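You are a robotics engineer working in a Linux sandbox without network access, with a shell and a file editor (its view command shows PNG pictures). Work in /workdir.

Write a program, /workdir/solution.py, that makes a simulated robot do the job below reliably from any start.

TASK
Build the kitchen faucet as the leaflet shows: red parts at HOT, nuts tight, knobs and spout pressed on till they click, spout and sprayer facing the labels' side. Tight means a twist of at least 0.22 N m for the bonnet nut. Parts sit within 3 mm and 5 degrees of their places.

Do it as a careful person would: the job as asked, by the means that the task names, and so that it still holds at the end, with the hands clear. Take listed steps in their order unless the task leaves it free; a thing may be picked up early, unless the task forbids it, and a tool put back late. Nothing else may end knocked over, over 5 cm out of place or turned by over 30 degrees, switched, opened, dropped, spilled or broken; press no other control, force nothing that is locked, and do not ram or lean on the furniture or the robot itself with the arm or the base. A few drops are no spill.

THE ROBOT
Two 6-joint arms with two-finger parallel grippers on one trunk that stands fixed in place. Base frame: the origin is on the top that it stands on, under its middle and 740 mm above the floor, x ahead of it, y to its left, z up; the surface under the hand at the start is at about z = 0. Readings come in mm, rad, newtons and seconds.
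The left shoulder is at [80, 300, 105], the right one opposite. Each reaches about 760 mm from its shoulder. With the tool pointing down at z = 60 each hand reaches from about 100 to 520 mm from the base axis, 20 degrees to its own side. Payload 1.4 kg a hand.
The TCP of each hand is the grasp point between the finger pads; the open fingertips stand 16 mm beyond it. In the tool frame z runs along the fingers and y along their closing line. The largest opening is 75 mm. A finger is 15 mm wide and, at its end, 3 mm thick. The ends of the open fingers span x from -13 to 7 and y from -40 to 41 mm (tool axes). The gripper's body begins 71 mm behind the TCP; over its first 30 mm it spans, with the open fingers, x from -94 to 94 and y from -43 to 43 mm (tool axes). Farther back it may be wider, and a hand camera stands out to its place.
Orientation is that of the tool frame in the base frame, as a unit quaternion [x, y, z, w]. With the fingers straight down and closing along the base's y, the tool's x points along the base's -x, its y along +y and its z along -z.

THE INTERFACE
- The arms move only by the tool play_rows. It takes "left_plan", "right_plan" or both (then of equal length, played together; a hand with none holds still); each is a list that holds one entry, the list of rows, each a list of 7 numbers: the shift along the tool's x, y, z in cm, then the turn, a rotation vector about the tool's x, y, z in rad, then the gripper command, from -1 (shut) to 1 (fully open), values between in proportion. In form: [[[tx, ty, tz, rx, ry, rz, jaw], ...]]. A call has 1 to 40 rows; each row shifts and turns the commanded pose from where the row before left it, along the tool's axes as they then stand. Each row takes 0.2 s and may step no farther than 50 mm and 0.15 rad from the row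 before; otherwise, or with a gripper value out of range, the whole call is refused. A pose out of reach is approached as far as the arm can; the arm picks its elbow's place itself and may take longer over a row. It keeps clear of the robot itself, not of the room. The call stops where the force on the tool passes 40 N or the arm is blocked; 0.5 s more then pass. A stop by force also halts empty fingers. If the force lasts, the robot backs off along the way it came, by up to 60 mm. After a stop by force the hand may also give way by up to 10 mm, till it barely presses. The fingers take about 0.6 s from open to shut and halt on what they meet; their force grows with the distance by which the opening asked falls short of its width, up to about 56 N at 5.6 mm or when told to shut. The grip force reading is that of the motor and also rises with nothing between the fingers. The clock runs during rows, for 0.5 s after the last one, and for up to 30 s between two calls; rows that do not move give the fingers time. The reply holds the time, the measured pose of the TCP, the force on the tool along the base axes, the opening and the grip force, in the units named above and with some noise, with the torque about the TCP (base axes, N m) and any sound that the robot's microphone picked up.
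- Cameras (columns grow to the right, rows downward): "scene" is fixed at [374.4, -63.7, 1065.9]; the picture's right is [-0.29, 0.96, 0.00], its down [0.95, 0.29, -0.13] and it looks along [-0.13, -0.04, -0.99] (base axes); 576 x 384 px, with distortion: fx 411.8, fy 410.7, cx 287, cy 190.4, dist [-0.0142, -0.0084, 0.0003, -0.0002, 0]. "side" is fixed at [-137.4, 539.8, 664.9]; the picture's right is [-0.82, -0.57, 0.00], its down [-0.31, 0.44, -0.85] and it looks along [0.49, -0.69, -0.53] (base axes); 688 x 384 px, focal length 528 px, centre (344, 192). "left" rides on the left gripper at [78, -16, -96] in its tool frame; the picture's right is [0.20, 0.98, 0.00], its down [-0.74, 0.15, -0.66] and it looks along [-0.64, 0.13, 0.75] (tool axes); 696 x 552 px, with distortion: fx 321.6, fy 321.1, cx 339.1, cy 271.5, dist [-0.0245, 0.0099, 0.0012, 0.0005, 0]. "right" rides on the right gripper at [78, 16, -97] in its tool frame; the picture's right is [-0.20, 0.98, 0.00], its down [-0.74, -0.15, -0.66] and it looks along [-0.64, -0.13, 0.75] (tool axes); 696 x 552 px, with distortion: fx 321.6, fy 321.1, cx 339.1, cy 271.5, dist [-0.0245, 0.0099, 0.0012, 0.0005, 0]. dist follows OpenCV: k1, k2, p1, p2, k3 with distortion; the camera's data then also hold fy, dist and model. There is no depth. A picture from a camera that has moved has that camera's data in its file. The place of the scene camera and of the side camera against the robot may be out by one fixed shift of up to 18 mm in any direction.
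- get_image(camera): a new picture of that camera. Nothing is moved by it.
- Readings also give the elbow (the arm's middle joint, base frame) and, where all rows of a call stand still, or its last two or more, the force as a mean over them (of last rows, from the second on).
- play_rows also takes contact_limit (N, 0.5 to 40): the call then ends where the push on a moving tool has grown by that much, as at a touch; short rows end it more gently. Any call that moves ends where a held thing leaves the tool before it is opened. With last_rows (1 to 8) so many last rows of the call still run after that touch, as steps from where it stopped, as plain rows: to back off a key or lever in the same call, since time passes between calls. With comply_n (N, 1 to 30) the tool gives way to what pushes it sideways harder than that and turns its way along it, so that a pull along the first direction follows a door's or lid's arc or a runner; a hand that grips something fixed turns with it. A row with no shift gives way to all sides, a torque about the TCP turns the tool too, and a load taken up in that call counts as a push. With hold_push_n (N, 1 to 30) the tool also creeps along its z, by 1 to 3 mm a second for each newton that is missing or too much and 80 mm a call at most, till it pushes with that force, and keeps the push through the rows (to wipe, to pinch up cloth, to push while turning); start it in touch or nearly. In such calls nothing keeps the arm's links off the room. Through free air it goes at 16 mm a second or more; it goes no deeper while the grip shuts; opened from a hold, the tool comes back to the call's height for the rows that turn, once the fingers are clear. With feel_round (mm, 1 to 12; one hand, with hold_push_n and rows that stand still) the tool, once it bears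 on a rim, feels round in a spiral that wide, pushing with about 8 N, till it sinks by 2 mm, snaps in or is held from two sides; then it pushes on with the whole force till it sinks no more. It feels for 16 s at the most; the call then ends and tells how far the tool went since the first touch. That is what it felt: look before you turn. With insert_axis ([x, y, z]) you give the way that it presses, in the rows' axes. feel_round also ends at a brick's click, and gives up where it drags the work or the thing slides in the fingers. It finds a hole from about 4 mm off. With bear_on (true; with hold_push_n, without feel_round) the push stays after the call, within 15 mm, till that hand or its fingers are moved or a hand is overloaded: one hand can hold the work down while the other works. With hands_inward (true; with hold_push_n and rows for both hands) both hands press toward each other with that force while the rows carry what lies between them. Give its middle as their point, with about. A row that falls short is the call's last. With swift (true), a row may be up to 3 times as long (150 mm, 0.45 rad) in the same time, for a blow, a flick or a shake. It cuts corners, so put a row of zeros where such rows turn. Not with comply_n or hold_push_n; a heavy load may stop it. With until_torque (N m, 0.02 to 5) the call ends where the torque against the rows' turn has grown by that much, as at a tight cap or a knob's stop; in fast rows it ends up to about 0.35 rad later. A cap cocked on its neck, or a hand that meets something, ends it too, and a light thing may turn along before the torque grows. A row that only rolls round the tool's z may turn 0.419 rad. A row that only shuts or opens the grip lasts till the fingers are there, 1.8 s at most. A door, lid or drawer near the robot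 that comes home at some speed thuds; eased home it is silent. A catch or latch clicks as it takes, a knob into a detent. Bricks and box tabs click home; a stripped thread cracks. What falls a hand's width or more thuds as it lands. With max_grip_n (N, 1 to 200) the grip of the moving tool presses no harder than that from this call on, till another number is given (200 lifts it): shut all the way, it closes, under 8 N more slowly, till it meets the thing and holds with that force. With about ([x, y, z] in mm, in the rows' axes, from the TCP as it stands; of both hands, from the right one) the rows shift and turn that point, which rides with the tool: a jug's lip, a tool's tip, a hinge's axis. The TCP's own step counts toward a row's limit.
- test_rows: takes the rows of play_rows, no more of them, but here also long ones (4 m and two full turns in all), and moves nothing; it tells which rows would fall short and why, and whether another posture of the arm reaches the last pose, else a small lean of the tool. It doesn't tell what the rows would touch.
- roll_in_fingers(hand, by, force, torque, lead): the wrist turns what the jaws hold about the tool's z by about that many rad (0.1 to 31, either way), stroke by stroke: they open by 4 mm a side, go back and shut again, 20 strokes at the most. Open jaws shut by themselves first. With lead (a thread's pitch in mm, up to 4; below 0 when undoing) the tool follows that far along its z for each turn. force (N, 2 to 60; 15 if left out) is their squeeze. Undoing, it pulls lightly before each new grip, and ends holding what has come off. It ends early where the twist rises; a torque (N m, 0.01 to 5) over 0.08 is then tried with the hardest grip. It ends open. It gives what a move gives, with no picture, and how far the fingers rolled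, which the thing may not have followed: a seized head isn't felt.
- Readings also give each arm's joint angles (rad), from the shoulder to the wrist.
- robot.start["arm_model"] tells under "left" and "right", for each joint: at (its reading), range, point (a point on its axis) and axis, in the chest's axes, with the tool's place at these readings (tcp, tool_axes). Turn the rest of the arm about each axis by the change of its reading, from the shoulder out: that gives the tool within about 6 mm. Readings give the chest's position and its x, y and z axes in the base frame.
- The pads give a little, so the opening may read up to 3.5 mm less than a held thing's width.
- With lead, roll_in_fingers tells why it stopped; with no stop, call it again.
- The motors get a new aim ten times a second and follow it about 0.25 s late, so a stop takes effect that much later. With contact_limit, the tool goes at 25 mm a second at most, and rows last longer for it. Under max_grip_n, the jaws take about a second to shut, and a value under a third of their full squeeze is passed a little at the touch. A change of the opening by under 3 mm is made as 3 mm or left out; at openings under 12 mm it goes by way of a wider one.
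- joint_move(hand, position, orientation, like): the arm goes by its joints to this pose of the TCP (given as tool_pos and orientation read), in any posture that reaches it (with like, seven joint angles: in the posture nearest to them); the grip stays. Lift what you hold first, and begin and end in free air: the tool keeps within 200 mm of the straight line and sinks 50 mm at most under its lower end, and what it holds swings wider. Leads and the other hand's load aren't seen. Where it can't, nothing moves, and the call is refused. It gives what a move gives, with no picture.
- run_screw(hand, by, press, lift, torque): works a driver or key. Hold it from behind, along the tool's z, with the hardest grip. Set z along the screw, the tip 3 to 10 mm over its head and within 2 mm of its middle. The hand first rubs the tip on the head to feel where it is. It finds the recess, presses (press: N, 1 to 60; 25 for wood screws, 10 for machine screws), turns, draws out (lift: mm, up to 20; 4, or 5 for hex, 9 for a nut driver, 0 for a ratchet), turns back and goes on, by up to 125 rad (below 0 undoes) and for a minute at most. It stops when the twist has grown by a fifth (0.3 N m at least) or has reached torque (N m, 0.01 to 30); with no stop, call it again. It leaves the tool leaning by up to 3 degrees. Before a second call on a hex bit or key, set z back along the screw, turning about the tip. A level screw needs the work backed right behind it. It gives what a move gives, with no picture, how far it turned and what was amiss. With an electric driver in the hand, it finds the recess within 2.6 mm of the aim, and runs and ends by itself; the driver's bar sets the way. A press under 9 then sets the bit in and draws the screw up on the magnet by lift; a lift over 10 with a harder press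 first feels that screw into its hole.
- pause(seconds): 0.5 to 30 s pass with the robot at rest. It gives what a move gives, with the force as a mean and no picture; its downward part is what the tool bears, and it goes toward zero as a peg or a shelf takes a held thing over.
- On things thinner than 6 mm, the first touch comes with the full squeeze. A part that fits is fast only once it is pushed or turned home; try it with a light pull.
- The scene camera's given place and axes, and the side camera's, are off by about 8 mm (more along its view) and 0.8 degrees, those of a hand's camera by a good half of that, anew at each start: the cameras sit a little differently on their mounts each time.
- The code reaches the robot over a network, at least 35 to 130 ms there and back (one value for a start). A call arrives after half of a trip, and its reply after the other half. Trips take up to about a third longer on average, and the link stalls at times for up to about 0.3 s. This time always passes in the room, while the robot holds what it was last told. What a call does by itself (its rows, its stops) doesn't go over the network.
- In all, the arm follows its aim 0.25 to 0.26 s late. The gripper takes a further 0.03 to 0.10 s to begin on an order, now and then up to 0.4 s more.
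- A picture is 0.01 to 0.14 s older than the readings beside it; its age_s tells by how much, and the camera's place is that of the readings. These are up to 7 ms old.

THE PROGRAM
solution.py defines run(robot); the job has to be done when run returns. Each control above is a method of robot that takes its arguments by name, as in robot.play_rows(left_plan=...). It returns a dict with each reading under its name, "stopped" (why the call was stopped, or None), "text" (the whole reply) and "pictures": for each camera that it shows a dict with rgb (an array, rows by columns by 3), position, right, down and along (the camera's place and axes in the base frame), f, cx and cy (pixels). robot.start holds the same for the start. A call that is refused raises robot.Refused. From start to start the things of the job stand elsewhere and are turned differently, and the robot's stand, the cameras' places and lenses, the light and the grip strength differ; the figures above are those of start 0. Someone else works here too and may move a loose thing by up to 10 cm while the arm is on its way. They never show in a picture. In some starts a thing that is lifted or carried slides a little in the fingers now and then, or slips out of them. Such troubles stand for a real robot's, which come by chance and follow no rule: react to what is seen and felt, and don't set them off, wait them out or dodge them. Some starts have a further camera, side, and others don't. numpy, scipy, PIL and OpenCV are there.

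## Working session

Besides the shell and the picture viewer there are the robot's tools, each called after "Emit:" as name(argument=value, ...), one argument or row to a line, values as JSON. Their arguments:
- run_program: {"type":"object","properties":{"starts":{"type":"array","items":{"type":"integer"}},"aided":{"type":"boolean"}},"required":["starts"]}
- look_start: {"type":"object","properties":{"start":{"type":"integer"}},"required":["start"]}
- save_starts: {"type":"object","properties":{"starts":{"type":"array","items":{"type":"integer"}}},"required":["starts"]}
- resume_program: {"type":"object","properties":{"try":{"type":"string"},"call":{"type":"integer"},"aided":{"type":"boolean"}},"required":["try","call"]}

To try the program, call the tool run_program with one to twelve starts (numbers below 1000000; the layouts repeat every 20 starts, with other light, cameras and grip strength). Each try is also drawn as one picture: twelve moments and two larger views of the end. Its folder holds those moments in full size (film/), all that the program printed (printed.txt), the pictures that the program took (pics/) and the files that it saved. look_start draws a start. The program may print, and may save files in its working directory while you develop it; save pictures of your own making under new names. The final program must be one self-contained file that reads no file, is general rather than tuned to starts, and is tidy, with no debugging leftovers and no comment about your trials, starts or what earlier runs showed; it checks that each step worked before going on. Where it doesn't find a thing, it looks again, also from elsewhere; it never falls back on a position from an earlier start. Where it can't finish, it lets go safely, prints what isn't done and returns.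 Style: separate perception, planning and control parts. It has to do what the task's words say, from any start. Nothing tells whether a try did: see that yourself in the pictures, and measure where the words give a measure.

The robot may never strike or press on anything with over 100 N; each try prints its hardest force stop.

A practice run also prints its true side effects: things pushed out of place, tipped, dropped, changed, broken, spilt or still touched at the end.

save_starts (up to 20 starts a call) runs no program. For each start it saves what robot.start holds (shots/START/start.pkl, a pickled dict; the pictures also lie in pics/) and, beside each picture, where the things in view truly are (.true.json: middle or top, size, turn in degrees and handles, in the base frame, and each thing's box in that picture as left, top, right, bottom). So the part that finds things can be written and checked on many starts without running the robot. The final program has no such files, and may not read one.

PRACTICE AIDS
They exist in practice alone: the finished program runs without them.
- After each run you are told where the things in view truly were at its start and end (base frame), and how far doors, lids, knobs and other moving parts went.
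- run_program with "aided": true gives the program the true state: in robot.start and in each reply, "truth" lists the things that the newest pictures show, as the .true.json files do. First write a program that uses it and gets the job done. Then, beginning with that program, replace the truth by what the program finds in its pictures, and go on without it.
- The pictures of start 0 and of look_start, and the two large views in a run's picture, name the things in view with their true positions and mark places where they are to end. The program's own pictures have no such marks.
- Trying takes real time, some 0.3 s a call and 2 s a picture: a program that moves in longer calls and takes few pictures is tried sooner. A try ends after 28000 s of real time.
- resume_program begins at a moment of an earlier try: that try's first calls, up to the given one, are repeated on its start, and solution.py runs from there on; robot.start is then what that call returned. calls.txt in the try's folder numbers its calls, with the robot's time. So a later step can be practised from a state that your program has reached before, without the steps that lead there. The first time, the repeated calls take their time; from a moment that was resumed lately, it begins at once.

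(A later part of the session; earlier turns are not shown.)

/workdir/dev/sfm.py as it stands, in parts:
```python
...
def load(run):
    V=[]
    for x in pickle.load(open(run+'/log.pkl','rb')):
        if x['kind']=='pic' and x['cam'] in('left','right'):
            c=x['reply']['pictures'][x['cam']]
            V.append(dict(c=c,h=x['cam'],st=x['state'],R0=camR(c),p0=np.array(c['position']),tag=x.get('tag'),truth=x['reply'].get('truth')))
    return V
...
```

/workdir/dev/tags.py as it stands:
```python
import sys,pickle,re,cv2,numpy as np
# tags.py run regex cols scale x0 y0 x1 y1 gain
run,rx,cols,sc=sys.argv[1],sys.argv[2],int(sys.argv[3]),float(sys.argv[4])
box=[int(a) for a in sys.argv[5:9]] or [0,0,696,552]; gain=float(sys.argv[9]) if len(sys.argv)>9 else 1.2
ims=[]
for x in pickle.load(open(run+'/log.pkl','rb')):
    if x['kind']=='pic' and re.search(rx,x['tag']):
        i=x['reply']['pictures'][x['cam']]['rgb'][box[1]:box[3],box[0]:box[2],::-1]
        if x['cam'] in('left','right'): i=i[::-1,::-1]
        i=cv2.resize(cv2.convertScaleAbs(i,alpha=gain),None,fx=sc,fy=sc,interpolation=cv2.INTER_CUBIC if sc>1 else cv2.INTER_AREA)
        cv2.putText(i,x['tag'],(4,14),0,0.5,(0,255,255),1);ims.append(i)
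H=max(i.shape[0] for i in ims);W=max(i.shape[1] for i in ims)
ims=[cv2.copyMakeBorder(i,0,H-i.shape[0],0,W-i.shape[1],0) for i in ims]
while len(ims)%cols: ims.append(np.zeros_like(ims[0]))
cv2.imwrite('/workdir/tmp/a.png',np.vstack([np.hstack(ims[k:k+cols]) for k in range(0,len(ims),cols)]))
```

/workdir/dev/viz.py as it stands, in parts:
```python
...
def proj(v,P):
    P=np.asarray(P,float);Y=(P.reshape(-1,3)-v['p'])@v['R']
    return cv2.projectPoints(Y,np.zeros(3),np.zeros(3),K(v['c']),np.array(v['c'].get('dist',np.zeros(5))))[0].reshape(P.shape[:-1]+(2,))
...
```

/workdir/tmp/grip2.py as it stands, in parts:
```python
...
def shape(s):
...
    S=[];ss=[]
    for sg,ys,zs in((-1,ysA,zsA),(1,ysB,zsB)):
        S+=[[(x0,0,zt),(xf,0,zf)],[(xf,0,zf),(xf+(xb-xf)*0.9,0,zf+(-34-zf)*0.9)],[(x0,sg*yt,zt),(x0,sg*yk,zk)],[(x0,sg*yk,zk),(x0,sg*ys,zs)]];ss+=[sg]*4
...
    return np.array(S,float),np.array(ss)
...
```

View /workdir/tmp/a.png

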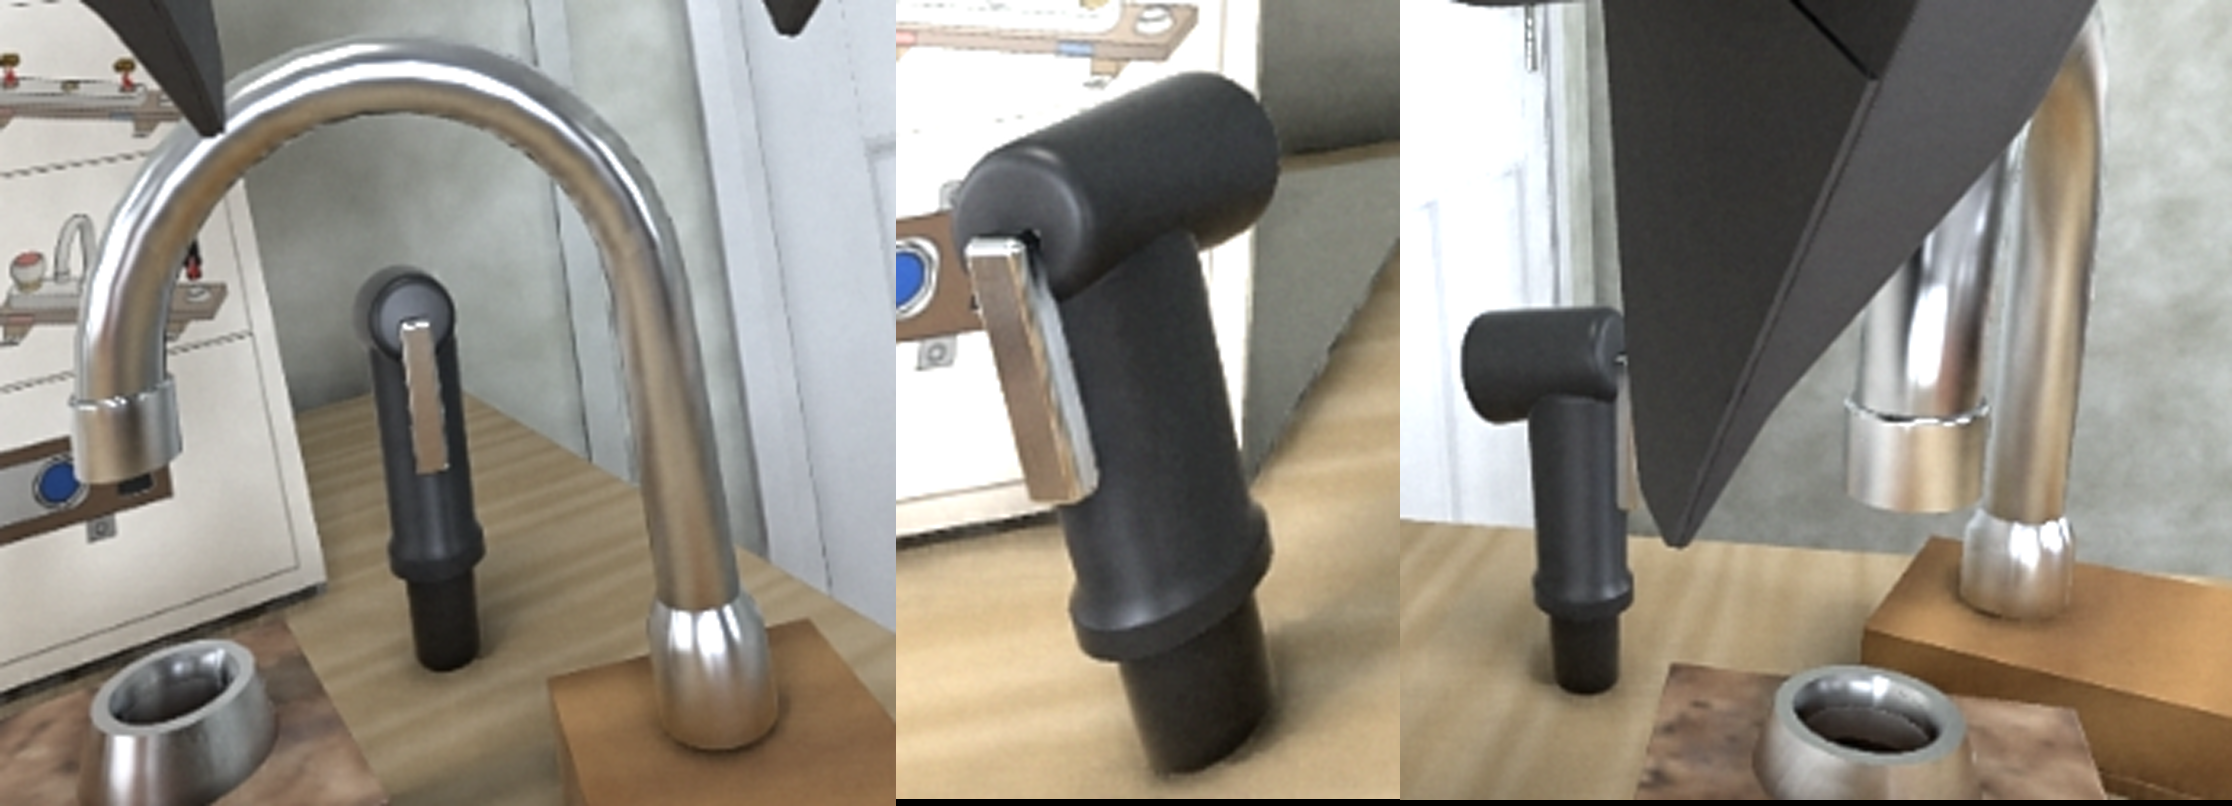

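```bash
cd /workdir; cat tmp/fit.py; sed -n 1,40p dev/sfm.py; cat tmp/grip2.py; python3 - <<'E'
import json
t=json.load(open('shots/0/pics/000_scene.true.json'))
for x in (t if isinstance(t,list) else t.get('things',t)): print(x)
E
```

```text
import sys;sys.path.insert(0,'dev')
from sfm import *
from kin import *
V,X,sd=pickle.load(open(sys.argv[1]+'/sfm.pkl','rb'))
G=X[(sd<1.0)]
print(len(G))
def plane(P,th=1.0):
    best=None;rng=np.random.default_rng(0)
    for _ in range(2000):
        a,b,c=P[rng.choice(len(P),3,replace=False)];n=np.cross(b-a,c-a);n/=np.linalg.norm(n)+1e-9
        i=abs((P-a)@n)<th
        if best is None or i.sum()>best.sum(): best=i
    c=P[best].mean(0);n=np.linalg.svd(P[best]-c)[2][2];n*=np.sign(n[2]);return c,n,best.sum()
for nm,m in (('stone',(G[:,2]>25)&(G[:,2]<60)&(G[:,0]<430)&(G[:,1]<-50)),('table',(abs(G[:,2])<12)),('leaf',G[:,0]>520)):
    print(nm,m.sum(),*[np.round(a,4).tolist() for a in plane(G[m])])
V=[v for v in V if v['n']>40]
def torq(h,q):
    # gravity lever of a lumped wrist mass about shoulder, elbow, wrist pitch
    fp=q[1]+q[2];th=np.pi-fp-q[3]
    return np.array([np.sin(q[1]),np.sin(fp-FA),np.sin(th)])
for v in V:
    h=v['h'];p=np.array(v['st'][h+'_tool_pos']);R=Rot.from_quat(v['st'][h+'_orientation']).as_matrix()
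    v['q']=ik(h,p,R);v['cp']=R.T@(v['p0']-p);v['cR']=R.T@v['R0']
    v['cp']=np.array([78,17 if h=='right' else -17,-96.])
def res(x,mode):
    out=[];Rg=Rot.from_rotvec(x[:3]).as_matrix()
    for v in V:
        y=x[7:25] if v['h']=='right' else x[25:43]
        q=v['q']+y[:6]
        if mode>=1:
            t=torq(v['h'],v['q']);q=q+np.array([0,y[12]*t[0]+y[13]*t[1],y[14]*t[1]+y[15]*t[2],y[16]*t[2],0,0])
        p,R=fk(v['h'],q)
        pc=p+R@(v['cp']+y[9:12]);Rc=R@Rot.from_rotvec(y[6:9]).as_matrix()@v['cR']
        out+=list(pc-(Rg@(v['p']-[350,-100,100])*(1+x[6])+[350,-100,100]+x[3:6]))+list(Rot.from_matrix(Rc@(Rg@v['R']).T).as_rotvec()*200)
    pr=np.r_[[0.1]*3,[30]*3,0.05,np.tile(np.r_[[0.04]*6,[0.01]*3,[4]*3,[0.03]*6],2)]
    return np.r_[out,0.5*x/pr]
for mode in (0,1):
    s=least_squares(res,np.zeros(43),args=(mode,),x_scale='jac');x=s.x
    r=s.fun[:-43].reshape(-1,6);print('mode',mode,'rms',r[:,:3].std(0),np.degrees(r[:,3:].std(0)/200))
    print(np.degrees(x[:3]),x[3:6],x[6]*100)
    for y in (x[7:25],x[25:]): print(np.degrees(y[:6]),np.degrees(y[6:9]),y[9:12],np.degrees(y[12:]))
for a in r: print(a[:3],np.degrees(a[3:]/200))
Rg=Rot.from_rotvec(x[:3]).as_matrix();C=np.array([350,-100,100.])
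T=lambda P:(P-C)@Rg.T*(1+x[6])+C+x[3:6]
X=T(X);G=X[sd<1.5]
m=(G[:,2]>25)&(G[:,2]<60)&(G[:,0]<430)&(G[:,1]<-50);c,n,k=plane(G[m],0.6);print('stone',c,n.round(4).tolist(),k)
Rl=Rot.align_vectors([[0,0,1]],[n])[0].as_matrix()
for v in V: v['p']=Rl@(T(v['p'])-c)+c;v['R']=Rl@Rg@v['R']
X=(X-c)@Rl.T+c
t=X[(sd<4)&(abs(X[:,2])<12)];print('table pts',len(t),np.percentile(t[:,2],[10,25,50,75,90]))
pickle.dump((V,X,sd),open(sys.argv[1]+'/sfm2.pkl','wb'))
import pickle,sys,numpy as np,cv2
from scipy.spatial.transform import Rotation as Rot
from scipy.optimize import least_squares
from scipy.sparse import lil_matrix, csr_matrix
np.set_printoptions(precision=2,suppress=True,linewidth=200)
def K(c): return np.array([[c['f'],0,c['cx']],[0,c.get('fy',c['f']),c['cy']],[0,0,1.]])
def camR(c):
    u,_,v=np.linalg.svd(np.array([c['right'],c['down'],c['along']]).T); return u@v
def load(run):
    V=[]
    for x in pickle.load(open(run+'/log.pkl','rb')):
        if x['kind']=='pic' and x['cam'] in('left','right'):
            c=x['reply']['pictures'][x['cam']]
            V.append(dict(c=c,h=x['cam'],st=x['state'],R0=camR(c),p0=np.array(c['position']),tag=x.get('tag'),truth=x['reply'].get('truth')))
    return V
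def gmask(h):
    m=np.full((552,696),255,np.uint8)
    P=np.array([[255,235],[240,235],[90,445],[150,552],[530,552],[620,370],[435,200],[415,205],[460,432],[340,435],[335,405],[275,405]])
    if h=='left': P=np.array([[265,210],[245,215],[80,370],[160,552],[520,552],[580,450],[437,240],[418,240],[402,405],[345,405],[335,430],[228,425]])
    cv2.fillPoly(m,[P],0); return cv2.erode(m,np.ones((15,15),np.uint8))
def tri(Rs,ps,xs):
    A=np.zeros((3,3));b=np.zeros(3)
    for R,p,x in zip(Rs,ps,xs):
        d=R@np.array([x[0],x[1],1]);d/=np.linalg.norm(d);M=np.eye(3)-np.outer(d,d);A+=M;b+=M@p
    return np.linalg.solve(A+1e-9*np.eye(3),b)
def sfm(V):
    sift=cv2.SIFT_create(2500,contrastThreshold=0.012,enable_precise_upscale=True)
    for v in V:
        g=cv2.cvtColor(v['c']['rgb'],cv2.COLOR_RGB2GRAY)
        k,d=sift.detectAndCompute(g,gmask(v['h']))
        v['d']=np.sqrt(d/d.sum(1,keepdims=True)); v['uv']=np.array([x.pt for x in k])
        v['x']=cv2.undistortPoints(v['uv'][:,None],K(v['c']),np.array(v['c']['dist']))[:,0]
    par={}
    def find(a):
        while par.setdefault(a,a)!=a: par[a]=par[par[a]]; a=par[a]
        return a
    bf=cv2.BFMatcher()
    for i in range(len(V)):
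        for j in range(i):
            m=[a for a,b in bf.knnMatch(V[i]['d'],V[j]['d'],k=2) if a.distance<0.75*b.distance]
exec(open('tmp/grip.py').read().split('# track')[0].replace('print(P)',''))
# shape: leading face x0; tip z; far tip x,z; trailing-edge slope; knee y,z; shoulder y,z; plate top z
names='x0 zt xf zf xb yk zk ysA zsA ysB zsB yo zp zr xr yt zq'.split()
s0=np.array([6,15.6,-7.5,15,-43,7.3,-12.2,22.2,-46.7,25,-55,25,-61.8,-64,-10,2.3,-62])
def back(px,x):
    r=v0.rays(np.array([px]))[0];e=NOM[:3,3]+[.3,-.1,-3.5];return e+r*((x-e[0])/r[0])
s0[13]=back((400,442.5),-10)[2];s0[16]=back((290,410),6)[2];print(s0)
def shape(s):
    x0,zt,xf,zf,xb,yk,zk,ysA,zsA,ysB,zsB,yo,zp,zr,xr,yt,zq=s
    S=[];ss=[]
    for sg,ys,zs in((-1,ysA,zsA),(1,ysB,zsB)):
        S+=[[(x0,0,zt),(xf,0,zf)],[(xf,0,zf),(xf+(xb-xf)*0.9,0,zf+(-34-zf)*0.9)],[(x0,sg*yt,zt),(x0,sg*yk,zk)],[(x0,sg*yk,zk),(x0,sg*ys,zs)]];ss+=[sg]*4
    S+=[[(x0,-ysA,zsA),(x0,-yo,zp-5)],[(x0,yo,zp),(-45,yo,zp)],[(xr,2,zr),(xr,30,zr)],[(x0,11,zq),(x0,22,zq)]];ss+=[-1,1,0,-1]
    return np.array(S,float),np.array(ss)
S0,ss=shape(s0)
NP=[12 if np.linalg.norm(a-b)>30 else 8 if np.linalg.norm(a-b)>15 else 4 for a,b in S0]
def pts(S,gap,h):
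    out=[];d=[]
    for (a,b),s,n in zip(S,ss,NP):
        t=np.linspace(0.15,0.85,n)[:,None];out.append(a+t*(b-a)+[0,s*gap/2,0]);d.append(np.tile(unit(b-a),(n,1)))
    m=[1,1,1] if h=='right' else [1,-1,1]
    return np.vstack(out)*m,np.vstack(d)*m
items=[(0,'right',g,v) for g,v in G[:4]]
k=1
for s in range(60):
    d=pickle.load(open(f'shots/{s}/start.pkl','rb'))
    for h in ('right','left'):
        if s==0 and h=='right': continue
        items.append((k,h,d[h+'_finger_gap'],View(d['pictures'][h],nom(h))));k+=1
X=np.zeros((k,6));cov=np.diag([4,4,4,.005,.005,.005])**2;X[0,:3]=[-1,.4,-2.9]
s=s0.copy()
gr=np.stack(np.meshgrid(*[np.arange(-16.5,16.6,1.5)]*3),-1).reshape(-1,3)
for it in range(4):
    O=[];sup=[];S=shape(s)[0]
    for i,h,g,v in items:
        p,d=pts(S,g,h);o=Outline(v,p,d,lambda x,h=h:inverse(nudged(nom(h),x)))
        if i>0:
            loc=(p[None]-gr[:,None]-nom(h)[:3,3])@nom(h)[:3,:3];n=v.normals(carry(inverse(nom(h)),p),d@nom(h)[:3,:3])[None]
            X[i]=np.r_[gr[v.contrast(v.pixels(loc),n,3.5).mean(1).argmax()],0,0,0]
        if i>0: X[i],_=align([o],cov,(5,3,2),X[i])
        else: o.match(X[0],6 if it<2 else 2)
        if i==0 and g<70:
            sg=np.repeat(np.arange(len(S)),NP);o.weights[np.isin(sg,[10,11])|((g<35)&np.isin(sg,[1,5]))]=0
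        O.append(o);sup.append(o.support(X[i]))
    sup=np.array(sup);print('support',np.percentile(sup,[0,10,50,90]))
    use=[j for j in range(len(items)) if sup[j]>0.7*np.median(sup) or items[j][0]==0]
    nS=len(s)
    def res(z):
        S=shape(z[:nS])[0];Xs=z[nS:].reshape(-1,6);r=[];c={}
        for j in use:
            i,h,g,v=items[j];o=O[j]
            if (g,h) not in c: c[g,h]=pts(S,g,h)[0]
            o.points=c[g,h];r.append(o.misses(Xs[i])*np.sqrt(o.weights))
        return np.r_[np.concatenate(r),0.3*(Xs/np.sqrt(np.diag(cov))).ravel(),0.3*(z[:nS]-s0)/3]
    z=np.r_[s,X.ravel()];N=sum(NP)
    for gn in range(5):
        r=res(z);J=np.zeros((len(r),len(z)))
        for c in range(nS):
            z2=z.copy();z2[c]+=1e-3;J[:,c]=(res(z2)-r)/1e-3
        own=np.r_[np.repeat([items[j][0] for j in use],N),np.repeat(np.arange(k),6)]
        for c in range(6):
            z2=z.copy();z2[nS+c::6]+=1e-5;dd=(res(z2)-r)/1e-5;J[np.arange(len(own)),nS+own*6+c]=dd[:len(own)]
        w=np.ones(len(r));w[:N*len(use)]=1/(1+(r[:N*len(use)]/(2 if it==0 else 0.5))**2);w[:N*4]*=9
        z=z-np.linalg.solve(J.T@(J*w[:,None]),J.T@(w*r))
    s=z[:nS];X=z[nS:].reshape(-1,6);ok=sorted({items[j][0] for j in use})
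    print(len(use),'med',np.median(abs(r[:N*len(use)])),'std',X[ok,:3].std(0),np.degrees(X[ok,3:].std(0)),'start0',X[0,:3],np.degrees(X[0,3:]),X[1,:3])
print(dict(zip(names,s.round(2).tolist())))
R=r[:N*len(use)].reshape(-1,N);print([round(float(np.median(abs(a))),2) for a in np.split(R,np.cumsum(NP)[:-1],1)])
print(np.sort(np.linalg.norm(X[:,:3],axis=1))[::8])
pickle.dump((shape(s),X),open('tmp/grip.pkl','wb'))
ims=[]
for j in list(np.argsort(sup)[:3])+[4]:
    i,h,g,v=items[j];im=np.clip(v.rgb[...,::-1]*1.6,0,255).astype('u1').copy()
    for u in O[j].pixels(X[i]): cv2.circle(im,tuple(np.round(u).astype(int)),1,(0,0,255),-1)
    ims.append(im[170:])
cv2.imwrite('tmp/a.png',np.vstack([np.hstack(ims[:2]),np.hstack(ims[2:])]))
{'name': 'deck plate', 'centre': [219.0, -155.0, 13.0], 'size': [258.0, 54.0, 25.0], 'yaw': 130.0, 'tilt': 0, 'foot_top_z': [0.0, 25.0], 'box': [224, 149, 320, 203]}
{'name': 'red cartridge', 'centre': [63.0, -55.0, 27.0], 'size': [26.0, 20.0, 54.0], 'yaw': 13.0, 'tilt': 0, 'foot_top_z': [0.0, 54.0], 'box': [322, 125, 331, 136]}
{'name': 'blue cartridge', 'centre': [349.0, 22.0, 27.0], 'size': [26.0, 20.0, 54.0], 'yaw': -97.0, 'tilt': 0, 'foot_top_z': [0.0, 54.0], 'box': [318, 239, 328, 247]}
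{'name': 'spout ring', 'centre': [233.0, -355.0, 8.0], 'size': [42.0, 42.0, 15.0], 'yaw': -36.0, 'tilt': 0, 'foot_top_z': [0.0, 15.0], 'box': [191, 150, 208, 167]}
{'name': 'side sprayer', 'centre': [457.0, -458.0, 60.0], 'size': [34.0, 49.0, 120.0], 'yaw': 77.0, 'tilt': 0, 'foot_top_z': [0.0, 120.0], 'box': [108, 216, 132, 237]}
{'name': 'bonnet nut', 'centre': [249.0, 62.0, 6.0], 'size': [35.0, 35.0, 12.0], 'yaw': -86.0, 'tilt': 0, 'foot_top_z': [0.0, 12.0], 'box': [341, 204, 355, 218]}
{'name': 'red knob', 'centre': [441.0, -144.0, 19.0], 'size': [47.0, 47.0, 37.0], 'yaw': -178.0, 'tilt': 0, 'foot_top_z': [0.0, 37.0], 'box': [240, 249, 260, 269]}
{'name': 'bonnet nut', 'centre': [363.0, 127.0, 6.0], 'size': [35.0, 35.0, 12.0], 'yaw': -76.0, 'tilt': 0, 'foot_top_z': [0.0, 12.0], 'box': [353, 255, 367, 268]}
{'name': 'blue knob', 'centre': [452.0, 14.0, 19.0], 'size': [47.0, 47.0, 37.0], 'yaw': 61.0, 'tilt': 0, 'foot_top_z': [0.0, 37.0], 'box': [299, 272, 318, 291]}
{'name': 'spout', 'centre': [352.0, -420.0, 101.0], 'size': [27.0, 145.0, 191.0], 'yaw': 162.0, 'tilt': 1, 'foot_top_z': [3.0, 198.0], 'box': [120, 169, 147, 195]}
{'name': 'panel cover', 'centre': [345.0, 245.0, 30.0], 'size': [242.0, 160.0, 24.0], 'yaw': -180.0, 'tilt': 0, 'foot_top_z': [18.0, 42.0], 'box': [364, 214, 449, 320]}
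{'name': 'cover rest', 'centre': [345.0, 245.0, 9.0], 'size': [110.0, 236.0, 18.0], 'yaw': -90.0, 'tilt': 0, 'foot_top_z': [0.0, 18.0], 'box': [387, 227, 426, 310]}
{'name': 'faucet leaflet', 'centre': [615.0, -228.0, 133.0], 'size': [420.0, 193.0, 265.0], 'yaw': -91.0, 'tilt': 0, 'foot_top_z': [0.0, 265.0], 'box': [57, 254, 289, 387]}
{'name': 'parts holder', 'centre': [281.0, -461.0, 15.0], 'size': [70.0, 170.0, 30.0], 'yaw': -108.0, 'tilt': 0, 'foot_top_z': [0.0, 30.0], 'box': [123, 134, 159, 196]}
{'name': 'panel leaflet', 'centre': [614.0, 520.0, 133.0], 'size': [420.0, 193.0, 265.0], 'yaw': -90.0, 'tilt': 0, 'foot_top_z': [0.0, 265.0], 'box': [399, 340, 551, 387]}
```

```bash
cd /workdir; cat > tmp/r.py <<'E'
import sys;sys.path.insert(0,'dev')
import pickle,cv2,numpy as np
from viz import *
V,X,sd=pickle.load(open('runs/004_start0/sfm2.pkl','rb'))
for i,v in enumerate(V): print(i,v['h'],v['p'].round(0),v['R'][:,2].round(2),v['n'])
E
python3 tmp/r.py; python3 - <<'E'
import pickle
print([ (x['cam'],x['tag']) for x in pickle.load(open('/workdir/runs/005_start0/log.pkl','rb')) if x['kind']=='pic'])
E
```

```text
0 right [ 286. -205.  238.] [ 0.72 -0.11 -0.69] 450
1 right [ 251. -205.  244.] [ 0.68 -0.11 -0.73] 330
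2 right [ 242. -134.  249.] [ 0.67 -0.1  -0.74] 285
3 right [ 247. -132.  207.] [ 0.67 -0.1  -0.74] 251
4 right [ 294. -107.  224.] [ 0.66 -0.11 -0.74] 277
5 right [ 311. -161.  225.] [ 0.54  0.38 -0.75] 141
6 right [ 366. -194.  224.] [ 0.11  0.65 -0.76] 52
7 right [ 322. -179.  230.] [ 0.42  0.52 -0.74] 101
8 right [ 266. -142.  201.] [ 0.89  0.21 -0.41] 223
9 right [ 202. -180.  143.] [ 0.97  0.23 -0.05] 231
10 right [ 170. -186.  121.] [ 0.99 -0.1  -0.05] 174
11 right [ 174. -186.  238.] [ 0.94 -0.11 -0.31] 352
12 right [ 256. -182.  294.] [ 0.94 -0.1  -0.32] 248
13 right [ 197. -138.  247.] [ 0.68 -0.1  -0.73] 191
14 right [ 171. -125.  216.] [ 0.62  0.23 -0.75] 135
15 right [224. -39. 214.] [ 0.58  0.34 -0.74] 89
16 right [305. -74. 199.] [ 0.73  0.48 -0.5 ] 71
17 right [ 295. -103.  225.] [ 0.67 -0.09 -0.73] 278
18 right [ 312. -114.  216.] [ 0.51 -0.42 -0.75] 214
19 right [345. -91. 217.] [ 0.25 -0.62 -0.75] 116
20 right [ 287. -203.  238.] [ 0.72 -0.11 -0.68] 465
21 right [ 282. -227.  233.] [ 0.78  0.05 -0.63] 358
22 right [ 277. -185.  226.] [ 0.79 -0.25 -0.56] 380
23 right [ 288. -202.  238.] [ 0.73 -0.12 -0.68] 492
24 left [241. 169. 232.] [ 0.63 -0.1  -0.77] 84
25 left [276. 148. 183.] [ 0.62 -0.09 -0.78] 75
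26 left [275.  67. 213.] [ 0.57 -0.3  -0.77] 136
27 left [319. 102. 204.] [ 0.21 -0.57 -0.79] 50
28 left [297.  65. 207.] [ 0.71 -0.47 -0.53] 182
29 left [266.   6. 211.] [ 0.65 -0.57 -0.5 ] 206
30 left [176.  61.  95.] [ 0.92 -0.38 -0.12] 94
31 left [204. 131. 259.] [ 0.9  -0.2  -0.38] 213
32 left [274.  72. 218.] [ 0.58 -0.29 -0.76] 154
[('right', 'gap75'), ('right', 'gap60'), ('right', 'gap45'), ('right', 'gap30'), ('right', 'gap15'), ('right', 'gap0'), ('right', 'gap75'), ('left', 'grip0'), ('left', 'grip45'), ('left', 'grip90'), ('left', 'grip-45'), ('right', 'bonnet nut above'), ('right', 'bonnet nut at'), ('right', 'bonnet nut held'), ('right', 'bonnet nut lifted'), ('left', 'bonnet nut under'), ('left', 'bonnet nut under2'), ('left', 'bonnet nut under3'), ('right', 'blue knob above'), ('right', 'blue knob at'), ('right', 'blue knob held'), ('right', 'blue knob lifted'), ('left', 'blue knob under'), ('left', 'blue knob under2'), ('left', 'blue knob under3'), ('right', 'blue cartridge above'), ('right', 'blue cartridge at'), ('right', 'blue cartridge held'), ('right', 'blue cartridge lifted'), ('left', 'blue cartridge under'), ('left', 'blue cartridge under2'), ('left', 'blue cartridge under3'), ('right', 'spout ring above'), ('right', 'spout ring at'), ('right', 'spout ring held'), ('right', 'spout ring lifted'), ('left', 'spout ring under'), ('left', 'spout ring under2'), ('left', 'spout ring under3')]
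```

```bash
cd /workdir; cat > tmp/r.py <<'E'
import sys;sys.path.insert(0,'dev')
import pickle,cv2,numpy as np
L=[x for x in pickle.load(open('runs/004_start0/log.pkl','rb')) if x['kind']=='pic' and x['cam'] in('left','right')]
from viz import *
V,X,sd=pickle.load(open('runs/004_start0/sfm2.pkl','rb'))
def c(i,p,w,h,s):
    u=proj(V[i],np.array(p,float)).astype(int);im=V[i]['c']['rgb'][max(u[1]-h,0):u[1]+h,max(u[0]-w,0):u[0]+w][::-1,::-1,::-1]
    return cv2.resize(cv2.convertScaleAbs(im,alpha=1.5),None,fx=s,fy=s,interpolation=cv2.INTER_CUBIC)
a=[c(10,[372,-193,40],240,60,4),np.hstack([c(4,[380,-92,65],48,48,5),c(0,[372,-193,65],48,48,5),c(21,[362,-294,65],48,48,5),c(21,[355,-365,50],48,48,5)])]
W=max(i.shape[1] for i in a)
cv2.imwrite('tmp/a.png',np.vstack([cv2.copyMakeBorder(i,0,0,0,W-i.shape[1],0) for i in a]))
E
python3 tmp/r.py
```

```text
(no output)
```

View /workdir/tmp/a.png

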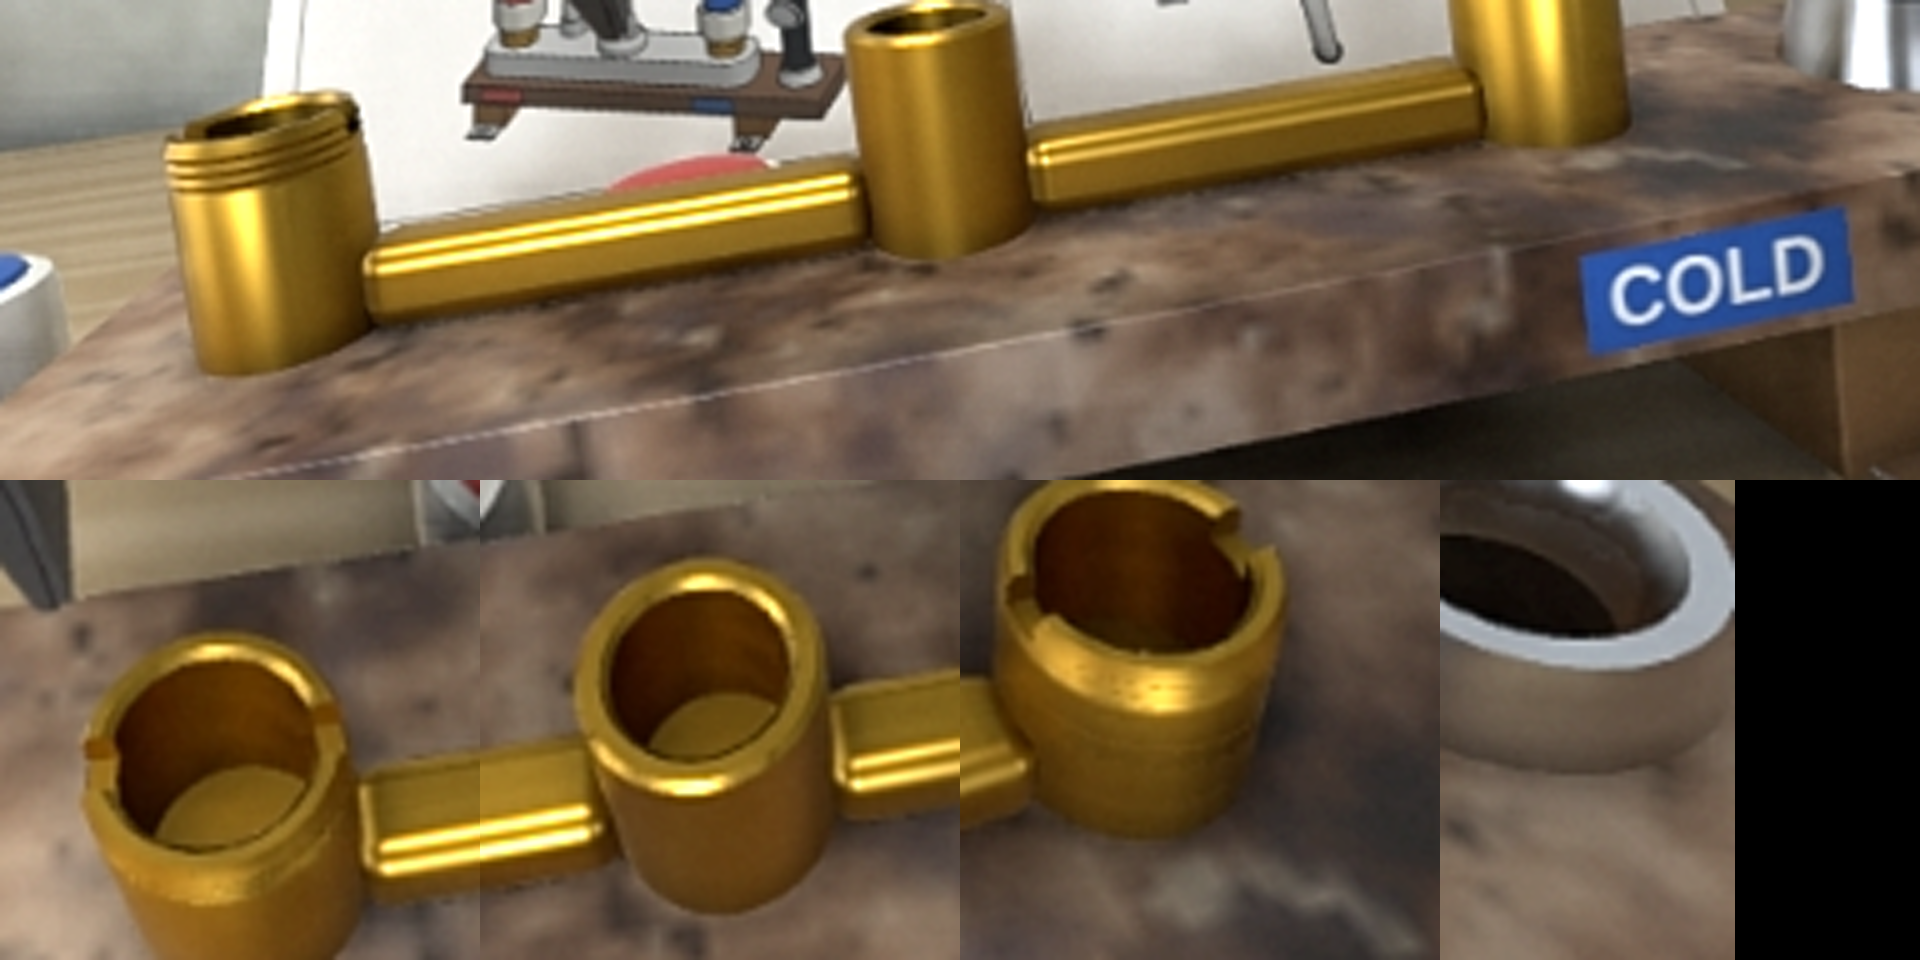

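```bash
cd /workdir; python3 - <<'E'
import pickle
L=pickle.load(open('/workdir/runs/008_start0/log.pkl','rb'))
r=L[0]['reply'];print({k:v for k,v in r.items() if k!='text'});print(r['text'])
p=L[1]['reply']['pictures']['right'];print({k:v for k,v in p.items() if k!='rgb'}); print(L[1]['reply'].keys())
for run in ('004','005'):
  L=pickle.load(open(f'/workdir/runs/{run}_start0/log.pkl','rb'))
  print([k for k in L[0]], [ (x['state']['right_finger_gap'],x['state']['left_finger_gap']) for x in L if x['kind']=='pic'][:45])
E
python3 dev/tags.py runs/005_start0 '^grip|above|held|lifted' 5 0.55
```

```text
{'stopped': None, 'clock': 1.2, 'left_tool_pos': [397.7, 295.5, 114.7], 'left_orientation': [0.0, 1.0, -0.004, -0.006], 'left_force': [-0.2, -0.5, -0.4], 'left_wrist_torque': [0.0, 0.01, 0.02], 'left_finger_gap': 75.0, 'left_finger_force': 0.0, 'left_joint angles': [0.009, 0.44, 0.0, 1.328, 1.386, 1.564, 0.009], 'left_elbow': [193.0, 298.9, 344.0], 'right_tool_pos': [379.7, -240.0, 146.7], 'right_orientation': [-0.003, 0.999, 0.002, 0.038], 'right_force': [3.0, -0.1, 1.4], 'right_wrist_torque': [0.0, 0.01, 0.02], 'right_finger_gap': 75.0, 'right_finger_force': 0.0, 'right_joint angles': [0.169, 0.309, 0.0, 1.37, 1.386, 1.58, 0.162], 'right_elbow': [158.9, -282.9, 357.0], "right joints allow a turn about the tool's z of": [1.92, -2.269], 'chest position': [-0.1, -0.0, 105.1], 'chest axes': [[1.0, 0.0, 0.0], [0.0, 1.0, 0.0], [0.0, 0.0, 1.0]], 'pictures': {}}
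clock: 1.2
left_tool_pos: [397.7, 295.5, 114.7]
left_orientation: [0.0, 1.0, -0.004, -0.006]
left_force: [-0.2, -0.5, -0.4]
left_wrist_torque: [0.0, 0.01, 0.02]
left_finger_gap: 75.0
left_finger_force: 0.0
left_joint angles: [0.009, 0.44, 0.0, 1.328, 1.386, 1.564, 0.009]
left_elbow: [193.0, 298.9, 344.0]
right_tool_pos: [379.7, -240.0, 146.7]
right_orientation: [-0.003, 0.999, 0.002, 0.038]
right_force: [3.0, -0.1, 1.4]
right_wrist_torque: [0.0, 0.01, 0.02]
right_finger_gap: 75.0
right_finger_force: 0.0
right_joint angles: [0.169, 0.309, 0.0, 1.37, 1.386, 1.58, 0.162]
right_elbow: [158.9, -282.9, 357.0]
right joints allow a turn about the tool's z of: [1.92, -2.269]
chest position: [-0.1, -0.0, 105.1]
chest axes: [[1.0, 0.0, 0.0], [0.0, 1.0, 0.0], [0.0, 0.0, 1.0]]
{'position': array([ 294.5, -224. ,  236. ]), 'right': array([0.1981, 0.98  , 0.0193]), 'down': array([ 0.6873, -0.153 ,  0.7101]), 'along': array([ 0.6989, -0.1275, -0.7038]), 'f': 321.6, 'cx': 339.1, 'cy': 271.5, 'fy': 321.1, 'dist': array([-0.0245,  0.0099,  0.0012,  0.0005,  0.    ]), 'model': 'radial', 'age_s': 0.124}
dict_keys(['stopped', 'text', 'taken', 'pictures'])
['kind', 'reply', 'h', 'rows'] [(75.0, 75.0), (75.0, 75.0), (75.0, 75.0), (75.0, 75.0), (75.0, 75.0), (75.0, 75.0), (75.0, 75.0), (75.0, 75.0), (75.0, 75.0), (75.0, 75.0), (75.0, 75.0), (75.0, 75.0), (75.0, 75.0), (75.0, 75.0), (75.0, 75.0), (75.0, 75.0), (75.0, 75.0), (75.0, 75.0), (75.0, 75.0), (75.0, 75.0), (75.0, 75.0), (75.0, 75.0), (75.0, 75.0), (75.0, 75.0), (75.0, 75.0), (75.0, 75.0), (75.0, 75.0), (75.0, 75.0), (75.0, 75.0), (75.0, 75.0), (75.0, 75.0), (75.0, 75.0), (75.0, 75.0), (75.0, 75.0), (75.0, 75.0), (75.0, 75.0), (75.0, 75.0)]
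['kind', 'reply', 'h', 'rows'] [(75.0, 75.0), (60.1, 75.0), (44.9, 75.0), (30.0, 75.0), (14.9, 75.0), (0.0, 75.0), (74.8, 75.0), (74.8, 75.0), (74.8, 75.0), (74.8, 75.0), (74.8, 75.0), (54.8, 75.0), (54.8, 75.0), (33.6, 75.0), (33.6, 75.0), (33.6, 75.0), (33.6, 75.0), (33.6, 75.0), (69.5, 75.0), (69.5, 75.0), (45.8, 75.0), (45.8, 75.0), (45.4, 75.0), (45.4, 75.0), (45.4, 75.0), (40.3, 75.0), (40.3, 75.0), (18.5, 75.0), (18.5, 75.0), (18.5, 75.0), (18.5, 75.0), (18.5, 75.0), (66.4, 75.0), (66.4, 75.0), (42.4, 75.0), (42.2, 75.0), (42.2, 75.0), (42.2, 75.0), (42.2, 75.0)]
```

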